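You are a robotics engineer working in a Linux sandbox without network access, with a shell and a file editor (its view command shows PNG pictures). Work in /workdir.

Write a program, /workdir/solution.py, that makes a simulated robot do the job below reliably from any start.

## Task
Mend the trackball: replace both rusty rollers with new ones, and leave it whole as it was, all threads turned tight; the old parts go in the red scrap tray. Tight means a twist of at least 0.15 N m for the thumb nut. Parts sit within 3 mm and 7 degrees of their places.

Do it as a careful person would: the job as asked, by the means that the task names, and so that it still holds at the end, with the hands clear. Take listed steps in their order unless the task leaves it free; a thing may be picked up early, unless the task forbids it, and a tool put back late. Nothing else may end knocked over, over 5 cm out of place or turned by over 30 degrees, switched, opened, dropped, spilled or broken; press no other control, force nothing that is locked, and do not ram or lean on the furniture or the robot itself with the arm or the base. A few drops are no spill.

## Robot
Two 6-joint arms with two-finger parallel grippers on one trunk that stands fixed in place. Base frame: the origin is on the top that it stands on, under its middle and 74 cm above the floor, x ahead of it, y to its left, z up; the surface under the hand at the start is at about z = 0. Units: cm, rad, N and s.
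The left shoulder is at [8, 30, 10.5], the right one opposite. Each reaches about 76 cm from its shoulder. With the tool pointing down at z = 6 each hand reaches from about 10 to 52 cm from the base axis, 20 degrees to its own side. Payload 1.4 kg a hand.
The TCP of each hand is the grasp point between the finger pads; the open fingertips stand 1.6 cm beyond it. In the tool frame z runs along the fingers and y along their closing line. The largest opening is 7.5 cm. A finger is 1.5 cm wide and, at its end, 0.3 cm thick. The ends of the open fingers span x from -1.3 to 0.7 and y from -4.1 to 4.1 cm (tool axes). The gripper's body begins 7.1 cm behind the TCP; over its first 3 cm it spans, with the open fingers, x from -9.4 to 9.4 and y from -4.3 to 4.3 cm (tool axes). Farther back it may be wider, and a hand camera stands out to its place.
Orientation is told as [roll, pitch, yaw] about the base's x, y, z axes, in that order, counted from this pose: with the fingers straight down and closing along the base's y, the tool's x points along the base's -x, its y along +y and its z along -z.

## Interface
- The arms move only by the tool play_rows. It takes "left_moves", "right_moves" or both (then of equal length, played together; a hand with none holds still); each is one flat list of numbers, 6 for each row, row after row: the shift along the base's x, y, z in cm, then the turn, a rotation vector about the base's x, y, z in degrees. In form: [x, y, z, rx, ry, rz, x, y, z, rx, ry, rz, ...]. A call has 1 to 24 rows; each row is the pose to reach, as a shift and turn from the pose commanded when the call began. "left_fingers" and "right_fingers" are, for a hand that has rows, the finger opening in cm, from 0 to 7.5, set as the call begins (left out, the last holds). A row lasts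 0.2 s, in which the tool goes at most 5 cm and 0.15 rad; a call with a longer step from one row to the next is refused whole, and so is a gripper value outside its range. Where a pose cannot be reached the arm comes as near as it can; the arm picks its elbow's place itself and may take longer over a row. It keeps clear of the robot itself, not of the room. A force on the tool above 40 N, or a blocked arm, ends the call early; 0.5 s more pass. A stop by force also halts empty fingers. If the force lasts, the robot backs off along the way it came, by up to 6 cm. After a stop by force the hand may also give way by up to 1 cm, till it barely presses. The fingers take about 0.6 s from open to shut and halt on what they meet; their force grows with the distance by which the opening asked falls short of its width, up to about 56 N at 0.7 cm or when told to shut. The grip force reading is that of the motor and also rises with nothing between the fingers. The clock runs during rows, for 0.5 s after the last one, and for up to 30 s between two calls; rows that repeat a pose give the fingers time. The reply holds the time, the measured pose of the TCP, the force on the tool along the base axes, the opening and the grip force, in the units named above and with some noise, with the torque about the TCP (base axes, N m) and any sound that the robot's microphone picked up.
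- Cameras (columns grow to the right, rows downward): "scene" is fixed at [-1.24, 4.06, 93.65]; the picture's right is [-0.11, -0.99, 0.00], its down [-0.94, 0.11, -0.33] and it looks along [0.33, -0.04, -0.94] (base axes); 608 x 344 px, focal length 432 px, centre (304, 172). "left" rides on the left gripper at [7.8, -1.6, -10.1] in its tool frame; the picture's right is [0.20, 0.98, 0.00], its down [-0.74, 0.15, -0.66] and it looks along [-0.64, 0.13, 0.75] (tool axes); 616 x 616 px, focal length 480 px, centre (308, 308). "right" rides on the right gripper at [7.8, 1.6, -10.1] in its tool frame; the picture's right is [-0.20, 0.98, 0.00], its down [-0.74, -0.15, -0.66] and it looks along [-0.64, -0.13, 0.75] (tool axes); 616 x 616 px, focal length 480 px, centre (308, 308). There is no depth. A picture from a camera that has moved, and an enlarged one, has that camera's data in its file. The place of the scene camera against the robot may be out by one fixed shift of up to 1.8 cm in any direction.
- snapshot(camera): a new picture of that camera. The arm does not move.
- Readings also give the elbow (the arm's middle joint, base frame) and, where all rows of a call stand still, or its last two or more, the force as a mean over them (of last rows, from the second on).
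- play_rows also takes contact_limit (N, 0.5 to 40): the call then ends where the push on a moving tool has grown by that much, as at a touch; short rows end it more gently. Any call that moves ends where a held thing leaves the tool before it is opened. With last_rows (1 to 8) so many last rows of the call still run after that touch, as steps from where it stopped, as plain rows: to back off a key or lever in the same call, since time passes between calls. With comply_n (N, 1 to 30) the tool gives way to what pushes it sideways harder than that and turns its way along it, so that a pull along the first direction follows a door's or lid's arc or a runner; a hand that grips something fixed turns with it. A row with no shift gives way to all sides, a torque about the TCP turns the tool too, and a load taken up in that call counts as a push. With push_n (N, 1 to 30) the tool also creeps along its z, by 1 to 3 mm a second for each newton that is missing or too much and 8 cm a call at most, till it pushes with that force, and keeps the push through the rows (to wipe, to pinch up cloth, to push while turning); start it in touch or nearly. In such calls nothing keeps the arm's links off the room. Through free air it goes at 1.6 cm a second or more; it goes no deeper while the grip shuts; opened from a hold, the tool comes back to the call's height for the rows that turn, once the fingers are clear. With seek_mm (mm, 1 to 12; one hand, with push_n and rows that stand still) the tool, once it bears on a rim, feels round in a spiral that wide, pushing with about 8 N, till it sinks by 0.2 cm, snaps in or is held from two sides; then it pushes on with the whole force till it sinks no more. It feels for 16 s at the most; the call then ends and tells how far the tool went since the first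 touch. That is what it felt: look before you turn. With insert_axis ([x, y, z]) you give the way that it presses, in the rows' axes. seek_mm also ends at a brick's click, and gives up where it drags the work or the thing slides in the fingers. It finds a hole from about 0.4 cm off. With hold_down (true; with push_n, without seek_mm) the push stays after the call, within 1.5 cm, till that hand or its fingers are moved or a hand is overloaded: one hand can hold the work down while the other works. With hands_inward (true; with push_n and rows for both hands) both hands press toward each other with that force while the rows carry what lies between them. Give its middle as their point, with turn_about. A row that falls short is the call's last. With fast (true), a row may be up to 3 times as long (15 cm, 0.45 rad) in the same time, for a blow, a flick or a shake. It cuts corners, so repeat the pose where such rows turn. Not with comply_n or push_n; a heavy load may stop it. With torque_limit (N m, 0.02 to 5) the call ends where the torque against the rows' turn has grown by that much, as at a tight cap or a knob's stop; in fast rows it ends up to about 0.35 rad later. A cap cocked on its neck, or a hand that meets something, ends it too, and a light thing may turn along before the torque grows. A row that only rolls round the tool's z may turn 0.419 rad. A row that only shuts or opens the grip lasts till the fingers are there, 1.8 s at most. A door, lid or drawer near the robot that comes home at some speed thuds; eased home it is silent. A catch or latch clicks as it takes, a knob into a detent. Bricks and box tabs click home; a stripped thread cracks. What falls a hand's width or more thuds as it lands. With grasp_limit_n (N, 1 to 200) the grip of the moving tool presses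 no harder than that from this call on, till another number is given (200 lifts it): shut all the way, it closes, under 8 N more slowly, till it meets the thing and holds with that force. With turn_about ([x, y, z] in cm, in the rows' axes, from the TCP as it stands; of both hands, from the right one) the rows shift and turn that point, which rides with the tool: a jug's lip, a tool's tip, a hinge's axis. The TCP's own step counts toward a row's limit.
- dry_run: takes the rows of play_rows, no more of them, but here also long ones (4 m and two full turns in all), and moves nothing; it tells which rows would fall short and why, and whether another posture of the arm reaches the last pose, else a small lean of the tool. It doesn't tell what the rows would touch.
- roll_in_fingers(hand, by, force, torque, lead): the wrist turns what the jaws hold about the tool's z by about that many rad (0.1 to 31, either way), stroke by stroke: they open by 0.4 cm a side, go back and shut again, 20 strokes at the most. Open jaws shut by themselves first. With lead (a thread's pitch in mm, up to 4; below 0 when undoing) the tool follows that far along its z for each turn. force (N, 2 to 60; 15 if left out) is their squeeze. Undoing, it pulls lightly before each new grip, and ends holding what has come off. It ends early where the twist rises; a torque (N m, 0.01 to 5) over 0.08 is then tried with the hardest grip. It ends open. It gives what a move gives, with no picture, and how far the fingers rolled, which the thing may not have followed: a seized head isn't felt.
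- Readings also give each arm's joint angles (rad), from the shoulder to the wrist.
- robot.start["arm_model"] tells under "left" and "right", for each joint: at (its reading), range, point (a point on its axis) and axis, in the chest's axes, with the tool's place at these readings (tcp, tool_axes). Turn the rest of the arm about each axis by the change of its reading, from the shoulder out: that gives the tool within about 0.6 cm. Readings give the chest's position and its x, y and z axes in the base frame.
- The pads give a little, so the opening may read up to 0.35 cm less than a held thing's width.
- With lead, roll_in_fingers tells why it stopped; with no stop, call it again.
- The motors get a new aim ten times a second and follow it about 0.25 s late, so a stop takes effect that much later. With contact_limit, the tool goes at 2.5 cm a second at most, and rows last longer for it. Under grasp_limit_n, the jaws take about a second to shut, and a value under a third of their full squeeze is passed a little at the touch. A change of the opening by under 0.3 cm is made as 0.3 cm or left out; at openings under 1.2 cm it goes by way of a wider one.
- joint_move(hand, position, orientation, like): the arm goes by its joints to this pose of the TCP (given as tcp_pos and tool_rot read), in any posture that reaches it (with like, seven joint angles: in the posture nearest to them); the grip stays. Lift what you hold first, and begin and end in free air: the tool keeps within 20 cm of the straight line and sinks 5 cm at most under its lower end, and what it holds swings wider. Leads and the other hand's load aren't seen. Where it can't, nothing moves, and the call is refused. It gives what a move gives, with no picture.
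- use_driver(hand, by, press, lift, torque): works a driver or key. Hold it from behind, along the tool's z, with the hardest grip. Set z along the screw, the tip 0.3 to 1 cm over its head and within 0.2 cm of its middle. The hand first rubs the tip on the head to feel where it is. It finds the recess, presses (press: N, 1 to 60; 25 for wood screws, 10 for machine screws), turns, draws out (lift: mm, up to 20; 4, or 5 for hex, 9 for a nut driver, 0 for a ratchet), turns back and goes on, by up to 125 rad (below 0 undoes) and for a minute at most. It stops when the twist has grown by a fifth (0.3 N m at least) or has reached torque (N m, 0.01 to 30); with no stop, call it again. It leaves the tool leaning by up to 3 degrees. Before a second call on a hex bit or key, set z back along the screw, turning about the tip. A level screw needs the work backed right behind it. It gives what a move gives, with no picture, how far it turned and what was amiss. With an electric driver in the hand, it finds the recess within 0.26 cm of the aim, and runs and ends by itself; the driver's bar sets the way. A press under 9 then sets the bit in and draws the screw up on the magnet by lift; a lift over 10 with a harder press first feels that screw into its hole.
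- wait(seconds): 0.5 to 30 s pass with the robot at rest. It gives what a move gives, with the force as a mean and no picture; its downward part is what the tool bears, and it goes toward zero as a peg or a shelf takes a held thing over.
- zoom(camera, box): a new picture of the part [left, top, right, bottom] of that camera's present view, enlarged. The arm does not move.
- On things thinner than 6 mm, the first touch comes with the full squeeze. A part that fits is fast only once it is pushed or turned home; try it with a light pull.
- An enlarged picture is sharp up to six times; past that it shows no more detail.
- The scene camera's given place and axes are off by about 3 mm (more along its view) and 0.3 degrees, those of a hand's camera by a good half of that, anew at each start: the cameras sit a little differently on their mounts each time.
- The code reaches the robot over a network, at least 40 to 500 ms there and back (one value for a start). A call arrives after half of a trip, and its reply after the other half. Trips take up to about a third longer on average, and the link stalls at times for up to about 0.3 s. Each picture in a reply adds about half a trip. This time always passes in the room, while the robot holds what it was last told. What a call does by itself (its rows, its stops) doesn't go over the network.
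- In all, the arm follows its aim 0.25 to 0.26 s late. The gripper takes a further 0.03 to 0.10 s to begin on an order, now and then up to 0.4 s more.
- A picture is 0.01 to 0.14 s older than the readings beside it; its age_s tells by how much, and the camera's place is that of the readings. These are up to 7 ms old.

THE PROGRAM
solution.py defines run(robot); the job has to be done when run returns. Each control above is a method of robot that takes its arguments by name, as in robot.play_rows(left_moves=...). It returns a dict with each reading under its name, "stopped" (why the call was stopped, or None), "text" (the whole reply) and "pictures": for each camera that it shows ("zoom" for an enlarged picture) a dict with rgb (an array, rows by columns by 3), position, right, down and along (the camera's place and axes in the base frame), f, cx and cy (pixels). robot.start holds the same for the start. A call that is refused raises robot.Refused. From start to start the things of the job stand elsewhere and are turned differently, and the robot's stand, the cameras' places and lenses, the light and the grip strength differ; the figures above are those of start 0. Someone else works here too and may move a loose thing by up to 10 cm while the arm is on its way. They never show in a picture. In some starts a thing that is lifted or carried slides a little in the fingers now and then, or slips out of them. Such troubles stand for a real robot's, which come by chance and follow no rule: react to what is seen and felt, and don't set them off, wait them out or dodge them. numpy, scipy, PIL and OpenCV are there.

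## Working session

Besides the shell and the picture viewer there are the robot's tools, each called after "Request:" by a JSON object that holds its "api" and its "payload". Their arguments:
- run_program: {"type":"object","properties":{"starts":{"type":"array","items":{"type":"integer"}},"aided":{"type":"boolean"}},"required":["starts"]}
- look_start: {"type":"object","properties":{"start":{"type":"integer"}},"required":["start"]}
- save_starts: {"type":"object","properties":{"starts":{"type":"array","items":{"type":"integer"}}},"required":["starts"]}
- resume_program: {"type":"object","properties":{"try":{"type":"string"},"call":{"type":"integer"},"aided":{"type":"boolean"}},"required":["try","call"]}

Start 0 reads:
time: 0.0
left_tcp_pos: [39.74, 29.53, 12.14]
left_tool_rot: [-0.005, 0.004, 0.0]
left_wrist_force: [0.1, -0.3, 0.6]
left_ft_torque: [0.04, -0.02, -0.04]
left_width: 7.49
left_gripper_force: 0.0
left_joint angles: [0.01, 0.433, 0.0, 1.311, 1.401, 1.566, 0.01]
left_elbow: [19.12, 29.9, 34.5]
right_tcp_pos: [39.7, -29.57, 12.44]
right_tool_rot: [0.005, 0.014, 0.002]
right_wrist_force: [0.4, 0.3, 1.2]
right_ft_torque: [-0.01, 0.01, -0.03]
right_width: 7.49
right_gripper_force: 0.0
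right_joint angles: [0.009, 0.443, 0.0, 1.286, 1.426, 1.566, 0.009]
right_elbow: [19.29, -29.9, 34.42]
chest position: [-0.0, 0.03, 10.49]
chest axes: [[1.0, 0.0, 0.0], [0.0, 1.0, 0.0], [0.0, 0.0, 1.0]]
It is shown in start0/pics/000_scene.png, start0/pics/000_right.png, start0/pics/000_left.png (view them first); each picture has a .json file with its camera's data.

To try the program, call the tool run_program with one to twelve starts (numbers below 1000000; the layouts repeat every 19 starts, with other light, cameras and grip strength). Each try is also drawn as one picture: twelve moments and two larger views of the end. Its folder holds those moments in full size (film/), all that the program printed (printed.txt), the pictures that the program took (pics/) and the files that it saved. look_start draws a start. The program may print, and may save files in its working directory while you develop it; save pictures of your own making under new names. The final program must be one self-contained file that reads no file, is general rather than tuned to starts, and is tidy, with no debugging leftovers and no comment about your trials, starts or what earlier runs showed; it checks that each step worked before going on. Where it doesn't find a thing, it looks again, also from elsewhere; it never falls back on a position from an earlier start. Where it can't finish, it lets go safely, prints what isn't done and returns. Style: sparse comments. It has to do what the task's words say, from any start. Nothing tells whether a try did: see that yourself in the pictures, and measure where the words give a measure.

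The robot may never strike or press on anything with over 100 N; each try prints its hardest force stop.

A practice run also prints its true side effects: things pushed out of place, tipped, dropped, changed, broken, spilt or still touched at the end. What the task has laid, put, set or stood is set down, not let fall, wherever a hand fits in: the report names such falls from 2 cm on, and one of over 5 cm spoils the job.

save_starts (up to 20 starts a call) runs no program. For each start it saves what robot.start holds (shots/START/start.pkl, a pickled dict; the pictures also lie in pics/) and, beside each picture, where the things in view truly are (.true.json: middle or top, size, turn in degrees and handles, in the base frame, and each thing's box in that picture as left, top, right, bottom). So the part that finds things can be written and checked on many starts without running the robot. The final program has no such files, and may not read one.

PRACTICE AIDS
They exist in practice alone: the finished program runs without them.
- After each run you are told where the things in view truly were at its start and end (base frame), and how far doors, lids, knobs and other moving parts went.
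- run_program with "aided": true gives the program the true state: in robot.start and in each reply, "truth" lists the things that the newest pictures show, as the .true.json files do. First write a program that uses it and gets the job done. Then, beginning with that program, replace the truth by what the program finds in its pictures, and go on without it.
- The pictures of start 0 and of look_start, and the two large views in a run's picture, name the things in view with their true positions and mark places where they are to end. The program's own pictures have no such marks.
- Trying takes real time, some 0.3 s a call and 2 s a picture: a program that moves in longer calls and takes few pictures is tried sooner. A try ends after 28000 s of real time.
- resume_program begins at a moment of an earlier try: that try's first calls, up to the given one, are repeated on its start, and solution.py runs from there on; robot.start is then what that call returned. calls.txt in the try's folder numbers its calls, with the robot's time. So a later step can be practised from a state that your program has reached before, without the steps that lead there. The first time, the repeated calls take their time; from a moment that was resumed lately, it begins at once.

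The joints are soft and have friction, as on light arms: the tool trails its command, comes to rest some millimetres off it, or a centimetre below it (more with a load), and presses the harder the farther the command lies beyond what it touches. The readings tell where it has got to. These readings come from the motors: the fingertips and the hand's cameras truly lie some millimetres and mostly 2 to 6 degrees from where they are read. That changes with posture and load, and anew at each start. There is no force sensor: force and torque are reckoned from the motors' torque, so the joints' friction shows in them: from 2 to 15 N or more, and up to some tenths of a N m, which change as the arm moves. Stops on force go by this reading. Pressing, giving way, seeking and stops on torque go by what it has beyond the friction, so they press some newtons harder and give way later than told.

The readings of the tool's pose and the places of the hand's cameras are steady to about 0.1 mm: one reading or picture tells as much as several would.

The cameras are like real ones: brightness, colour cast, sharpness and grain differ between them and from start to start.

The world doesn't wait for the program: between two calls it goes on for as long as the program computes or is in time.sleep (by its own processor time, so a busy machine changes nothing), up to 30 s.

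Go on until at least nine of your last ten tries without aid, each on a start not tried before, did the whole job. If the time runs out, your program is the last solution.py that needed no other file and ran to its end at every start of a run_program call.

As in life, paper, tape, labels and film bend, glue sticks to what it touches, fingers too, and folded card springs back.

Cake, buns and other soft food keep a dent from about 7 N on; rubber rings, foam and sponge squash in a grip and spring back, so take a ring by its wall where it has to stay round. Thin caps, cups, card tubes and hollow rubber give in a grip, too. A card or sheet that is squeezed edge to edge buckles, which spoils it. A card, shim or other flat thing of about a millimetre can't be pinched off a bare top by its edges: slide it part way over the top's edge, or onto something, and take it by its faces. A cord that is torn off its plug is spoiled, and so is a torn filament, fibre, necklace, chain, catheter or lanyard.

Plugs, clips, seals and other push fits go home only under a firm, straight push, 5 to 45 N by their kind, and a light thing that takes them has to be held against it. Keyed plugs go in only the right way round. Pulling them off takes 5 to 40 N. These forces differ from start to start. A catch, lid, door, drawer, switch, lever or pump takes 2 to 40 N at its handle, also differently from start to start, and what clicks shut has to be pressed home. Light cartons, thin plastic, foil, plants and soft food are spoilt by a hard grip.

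```bash
cd /workdir; ls -laR . | head -50; for f in start0/pics/*.json; do echo $f; cat $f; echo; done; nproc; free -g; python3 -V; pip list 2>/dev/null
```

```text
.:
total 16
drwxr-xr-x  4 agent agent 4096 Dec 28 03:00 .
drwxr-xr-x 22 root  root  4096 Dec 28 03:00 ..
drwxr-xr-x  2 agent agent 4096 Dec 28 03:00 pics
drwxr-xr-x  3 agent agent 4096 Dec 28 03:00 start0

./pics:
total 8
drwxr-xr-x 2 agent agent 4096 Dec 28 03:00 .
drwxr-xr-x 4 agent agent 4096 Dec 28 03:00 ..

./start0:
total 12
drwxr-xr-x 3 agent agent 4096 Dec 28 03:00 .
drwxr-xr-x 4 agent agent 4096 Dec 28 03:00 ..
drwxr-xr-x 2 agent agent 4096 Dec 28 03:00 pics

./start0/pics:
total 1188
drwxr-xr-x 2 agent agent   4096 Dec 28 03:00 .
drwxr-xr-x 3 agent agent   4096 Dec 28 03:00 ..
-rw-r--r-- 1 agent agent    196 Jan  1  1970 000_left.json
-rw-r--r-- 1 agent agent 526494 Jan  1  1970 000_left.png
-rw-r--r-- 1 agent agent    197 Jan  1  1970 000_right.json
-rw-r--r-- 1 agent agent 356262 Jan  1  1970 000_right.png
-rw-r--r-- 1 agent agent    192 Jan  1  1970 000_scene.json
-rw-r--r-- 1 agent agent 309985 Jan  1  1970 000_scene.png
start0/pics/000_left.json
{"position": [32.07, 28.01, 22.19], "right": [-0.2031, 0.9791, -0.0052], "down": [0.7413, 0.1573, 0.6525], "along": [0.6396, 0.1287, -0.7578], "f": 479.9, "cx": 308.0, "cy": 308.0, "age_s": 0.029}
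start0/pics/000_right.json
{"position": [32.09, -28.05, 22.72], "right": [0.2018, 0.9794, 0.0021], "down": [0.7486, -0.1556, 0.6445], "along": [0.6316, -0.1284, -0.7646], "f": 479.9, "cx": 308.0, "cy": 308.0, "age_s": 0.022}
start0/pics/000_scene.json
{"position": [-1.24, 4.06, 93.65], "right": [-0.1133, -0.9936, 0.0], "down": [-0.9384, 0.107, -0.3285], "along": [0.3263, -0.0372, -0.9445], "f": 431.7, "cx": 304.0, "cy": 172.0, "age_s": 0.1}
2
               total        used        free      shared  buff/cache   available
Mem:               3           0           3           0           0           3
Swap:              0           0           0
Python 3.13.15
```

View /workdir/start0/pics/000_scene.png

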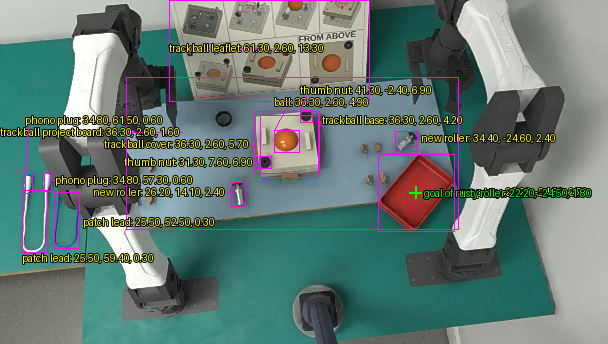

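View /workdir/start0/pics/000_right.png

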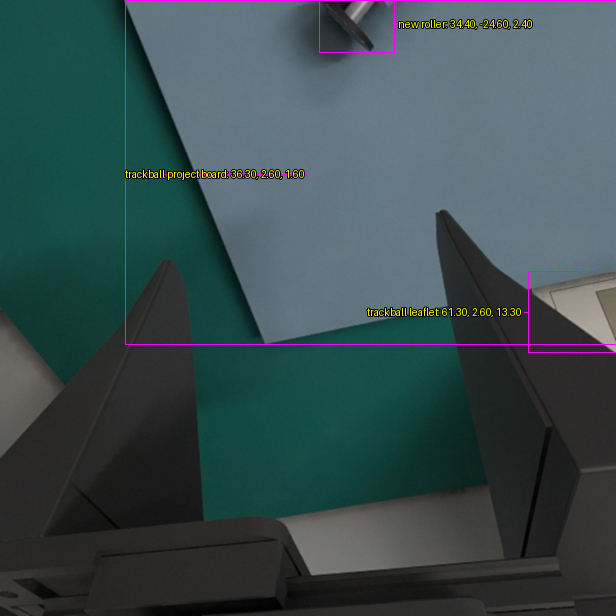

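View /workdir/start0/pics/000_left.png

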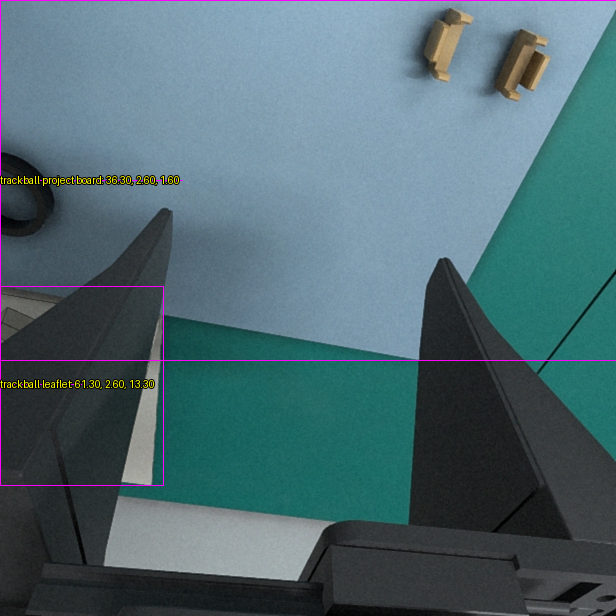

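Request:
{"api": "save_starts", "payload": {"starts": [0,1,2,3,4,5,6,7,8,9,10,11,12,13,14,15,16,17,18]}}

```text
shots/0: start.pkl, pics/000_scene.true.json, pics/000_right.true.json, pics/000_left.true.json
shots/1: start.pkl, pics/000_scene.true.json, pics/000_right.true.json, pics/000_left.true.json
shots/2: start.pkl, pics/000_scene.true.json, pics/000_right.true.json, pics/000_left.true.json
shots/3: start.pkl, pics/000_scene.true.json, pics/000_right.true.json, pics/000_left.true.json
shots/4: start.pkl, pics/000_scene.true.json, pics/000_right.true.json, pics/000_left.true.json
shots/5: start.pkl, pics/000_scene.true.json, pics/000_right.true.json, pics/000_left.true.json
shots/6: start.pkl, pics/000_scene.true.json, pics/000_right.true.json, pics/000_left.true.json
shots/7: start.pkl, pics/000_scene.true.json, pics/000_right.true.json, pics/000_left.true.json
shots/8: start.pkl, pics/000_scene.true.json, pics/000_right.true.json, pics/000_left.true.json
shots/9: start.pkl, pics/000_scene.true.json, pics/000_right.true.json, pics/000_left.true.json
shots/10: start.pkl, pics/000_scene.true.json, pics/000_right.true.json, pics/000_left.true.json
shots/11: start.pkl, pics/000_scene.true.json, pics/000_right.true.json, pics/000_left.true.json
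shots/12: start.pkl, pics/000_scene.true.json, pics/000_right.true.json, pics/000_left.true.json
shots/13: start.pkl, pics/000_scene.true.json, pics/000_right.true.json, pics/000_left.true.json
shots/14: start.pkl, pics/000_scene.true.json, pics/000_right.true.json, pics/000_left.true.json
shots/15: start.pkl, pics/000_scene.true.json, pics/000_right.true.json, pics/000_left.true.json
shots/16: start.pkl, pics/000_scene.true.json, pics/000_right.true.json, pics/000_left.true.json
shots/17: start.pkl, pics/000_scene.true.json, pics/000_right.true.json, pics/000_left.true.json
shots/18: start.pkl, pics/000_scene.true.json, pics/000_right.true.json, pics/000_left.true.json
```

```bash
cd /workdir; ls shots/0 shots/0/pics; cat shots/0/pics/000_scene.true.json; echo; python3 -c "
import pickle
d=pickle.load(open('shots/0/start.pkl','rb'))
for k,v in d.items():
    if k=='pictures':
        for c,p in v.items(): print(c,{a:(b.shape if a=='rgb' else b) for a,b in p.items()})
    else: print(k,':',v)
"; python3 -c "import cv2,scipy,numpy,PIL;print(cv2.__version__,scipy.__version__,numpy.__version__,PIL.__version__)"; python3 -c "import matplotlib"; python3 -c "import mujoco"; which gcc g++
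```

```text
shots/0:
pics
start.pkl

shots/0/pics:
000_left.json
000_left.png
000_left.true.json
000_right.json
000_right.png
000_right.true.json
000_scene.json
000_scene.png
000_scene.true.json
{"time_s": 0.0, "things": [{"name": "new roller", "centre": [26.2, 14.1, 2.4], "size": [4.8, 2.6, 2.6], "yaw": 5.0, "tilt": 13, "foot_top_z": [0.7, 4.2], "box": [231, 182, 245, 206]}, {"name": "new roller", "centre": [34.4, -24.6, 2.4], "size": [4.8, 2.6, 2.6], "yaw": -56.0, "tilt": 13, "foot_top_z": [0.7, 4.2], "box": [395, 131, 417, 151]}, {"name": "ball", "centre": [36.3, 2.6, 4.9], "size": [5.7, 5.7, 5.7], "yaw": -90.0, "tilt": 1, "foot_top_z": [1.9, 7.8], "box": [274, 130, 299, 152]}, {"name": "trackball cover", "centre": [36.3, 2.6, 5.7], "size": [12.8, 12.8, 3.4], "yaw": -90.0, "tilt": 0, "foot_top_z": [4.0, 7.4], "box": [255, 111, 319, 173]}, {"name": "thumb nut", "centre": [31.3, 7.6, 6.9], "size": [2.4, 2.4, 1.2], "yaw": -90.0, "tilt": 0, "foot_top_z": [6.3, 7.5], "box": [259, 156, 271, 168]}, {"name": "thumb nut", "centre": [41.3, -2.4, 6.9], "size": [2.4, 2.4, 1.2], "yaw": -90.0, "tilt": 0, "foot_top_z": [6.3, 7.5], "box": [300, 110, 312, 122]}, {"name": "red scrap tray", "top": [22.2, -24.5, 1.8], "size": [14.0, 9.0], "yaw": 132.0}, {"name": "scrap tray", "centre": [22.2, -24.5, 2.7], "size": [15.0, 10.0, 2.5], "yaw": -48.0, "tilt": 0, "foot_top_z": [1.4, 3.9], "box": [378, 154, 454, 231]}, {"name": "trackball base", "centre": [36.3, 2.6, 4.2], "size": [12.8, 12.8, 5.5], "yaw": -90.0, "tilt": 0, "foot_top_z": [1.4, 6.9], "box": [260, 115, 318, 177]}, {"name": "trackball project board", "centre": [36.3, 2.6, 1.6], "size": [74.0, 30.0, 3.2], "yaw": -90.0, "tilt": 0, "foot_top_z": [0.0, 3.2], "box": [126, 77, 458, 229]}, {"name": "patch lead", "centre": [25.5, 52.5, 0.3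], "corners": [[20.1, 54.4, 0.2], [19.9, 50.9, 0.2], [32.7, 50.3, 0.6], [32.7, 54.5, 0.6]], "top_z": 0.6, "box": [54, 192, 79, 248]}, {"name": "phono plug", "centre": [34.8, 57.3, 0.6], "size": [1.2, 1.2, 4.5], "yaw": -90.0, "tilt": 90, "foot_top_z": [0.0, 1.2], "box": [44, 172, 51, 191]}, {"name": "trackball leaflet", "centre": [61.3, 2.6, 13.3], "size": [42.0, 19.3, 26.5], "yaw": -90.0, "tilt": 0, "foot_top_z": [0.0, 26.5], "box": [169, 0, 369, 101]}, {"name": "phono plug", "centre": [34.8, 61.5, 0.6], "size": [1.2, 1.2, 4.5], "yaw": -90.0, "tilt": 90, "foot_top_z": [0.0, 1.2], "box": [25, 173, 32, 193]}, {"name": "patch lead", "centre": [25.5, 59.4, 0.3], "corners": [[19.8, 61.0, 0.2], [19.6, 57.7, 0.2], [32.7, 57.3, 0.6], [32.7, 61.5, 0.6]], "top_z": 0.6, "box": [22, 190, 47, 252]}]}
stopped : None
text : time: 0.0
left_tcp_pos: [39.74, 29.53, 12.14]
left_tool_rot: [-0.005, 0.004, 0.0]
left_wrist_force: [0.1, -0.3, 0.6]
left_ft_torque: [0.04, -0.02, -0.04]
left_width: 7.49
left_gripper_force: 0.0
left_joint angles: [0.01, 0.433, 0.0, 1.311, 1.401, 1.566, 0.01]
left_elbow: [19.12, 29.9, 34.5]
right_tcp_pos: [39.7, -29.57, 12.44]
right_tool_rot: [0.005, 0.014, 0.002]
right_wrist_force: [0.4, 0.3, 1.2]
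right_ft_torque: [-0.01, 0.01, -0.03]
right_width: 7.49
right_gripper_force: 0.0
right_joint angles: [0.009, 0.443, 0.0, 1.286, 1.426, 1.566, 0.009]
right_elbow: [19.29, -29.9, 34.42]
chest position: [-0.0, 0.03, 10.49]
chest axes: [[1.0, 0.0, 0.0], [0.0, 1.0, 0.0], [0.0, 0.0, 1.0]]
time : 0.0
left_tcp_pos : [39.74, 29.53, 12.14]
left_tool_rot : [-0.005, 0.004, 0.0]
left_wrist_force : [0.1, -0.3, 0.6]
left_ft_torque : [0.04, -0.02, -0.04]
left_width : 7.49
left_gripper_force : 0.0
left_joint angles : [0.01, 0.433, 0.0, 1.311, 1.401, 1.566, 0.01]
left_elbow : [19.12, 29.9, 34.5]
right_tcp_pos : [39.7, -29.57, 12.44]
right_tool_rot : [0.005, 0.014, 0.002]
right_wrist_force : [0.4, 0.3, 1.2]
right_ft_torque : [-0.01, 0.01, -0.03]
right_width : 7.49
right_gripper_force : 0.0
right_joint angles : [0.009, 0.443, 0.0, 1.286, 1.426, 1.566, 0.009]
right_elbow : [19.29, -29.9, 34.42]
chest position : [-0.0, 0.03, 10.49]
chest axes : [[1.0, 0.0, 0.0], [0.0, 1.0, 0.0], [0.0, 0.0, 1.0]]
scene {'position': array([-1.24,  4.06, 93.65]), 'right': array([-0.1133, -0.9936,  0.    ]), 'down': array([-0.9384,  0.107 , -0.3285]), 'along': array([ 0.3263, -0.0372, -0.9445]), 'f': 431.7, 'cx': 304.0, 'cy': 172.0, 'age_s': 0.1, 'rgb': (344, 608, 3)}
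right {'position': array([ 32.09, -28.05,  22.72]), 'right': array([0.2018, 0.9794, 0.0021]), 'down': array([ 0.7486, -0.1556,  0.6445]), 'along': array([ 0.6316, -0.1284, -0.7646]), 'f': 479.9, 'cx': 308.0, 'cy': 308.0, 'age_s': 0.022, 'rgb': (616, 616, 3)}
left {'position': array([32.07, 28.01, 22.19]), 'right': array([-0.2031,  0.9791, -0.0052]), 'down': array([0.7413, 0.1573, 0.6525]), 'along': array([ 0.6396,  0.1287, -0.7578]), 'f': 479.9, 'cx': 308.0, 'cy': 308.0, 'age_s': 0.029, 'rgb': (616, 616, 3)}
arm_model : {'left': {'at': [0.00977, 0.43284, 0.00017, 1.31144, 1.4008, 1.56469, 0.01012], 'range': [[-2.58309, 3.01942], [-1.53589, 2.05949], [0.0, 0.0], [0.03491, 3.05433], [-1.53589, 1.53589], [0.03491, 3.10669], [-2.05949, 2.05949]], 'point': [[6.0, 30.0, -4.09], [8.0, 29.98, 0.0], [8.0, 29.98, 0.0], [19.07, 29.87, 23.97], [44.24, 29.62, 25.65], [48.16, 29.59, 18.24], [44.2, 29.6, 14.72]], 'axis': [[0.0, 0.0, -1.0], [0.0098, 1.0, 0.0], [0.0, 0.0, 0.0], [0.0098, 1.0, 0.0], [0.0098, 1.0, 0.0], [0.9999, -0.0098, -0.0035], [0.0036, 0.006, 1.0]], 'slides': [False, False, False, False, False, False, False], 'tcp': [39.75, 29.52, 1.64], 'tool_axes': [[-1.0, -0.0003, 0.0036], [-0.0004, 1.0, -0.006], [-0.0036, -0.006, -1.0]]}, 'right': {'at': [0.00908, 0.44262, 0.0, 1.28718, 1.42593, 1.56504, 0.00785], 'range': [[-2.58309, 3.01942], [-1.53589, 2.05949], [0.0, 0.0], [0.03491, 3.05433], [-1.53589, 1.53589], [0.03491, 3.10669], [-2.05949, 2.05949]], 'point': [[6.0, -30.0, -4.09], [8.0, -29.98, 0.0], [8.0, -29.98, 0.0], [19.31, -29.88, 23.86], [44.45, -29.65, 25.9], [48.29, -29.61, 18.45], [44.29, -29.63, 14.98]], 'axis': [[0.0, 0.0, 1.0], [-0.0091, 1.0, 0.0], [0.0, 0.0, 0.0], [-0.0091, 1.0, 0.0], [-0.0091, 1.0, 0.0], [-0.9999, -0.0091, 0.0142], [-0.0142, 0.0056, -0.9999]],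 'slides': [False, False, False, False, False, False, False], 'tcp': [39.71, -29.56, 1.94], 'tool_axes': [[-0.9999, -0.0012, 0.0142], [-0.0012, 1.0, 0.0056], [-0.0142, 0.0056, -0.9999]]}}
4.12.0 1.16.1 2.3.5 12.3.0Traceback (most recent call last):
  File "<string>", line 1, in <module>
    import matplotlib
ModuleNotFoundError: No module named 'matplotlib'
which: no gcc in (/usr/local/sbin:/usr/local/bin:/usr/sbin:/usr/bin:/sbin:/bin)
which: no g++ in (/usr/local/sbin:/usr/local/bin:/usr/sbin:/usr/bin:/sbin:/bin)
```

```bash
cd /workdir; mkdir -p v; python3 -c "
from PIL import Image
ims=[Image.open(f'shots/{i}/pics/000_scene.png') for i in range(19)]
for k in range(2):
    M=Image.new('RGB',(608*3,344*4))
    for j,im in enumerate(ims[k*10:k*10+10]):
        M.paste(im,((j%3)*608,(j//3)*344))
    M.save(f'v/m{k}.png')
"
```

```text
(no output)
```

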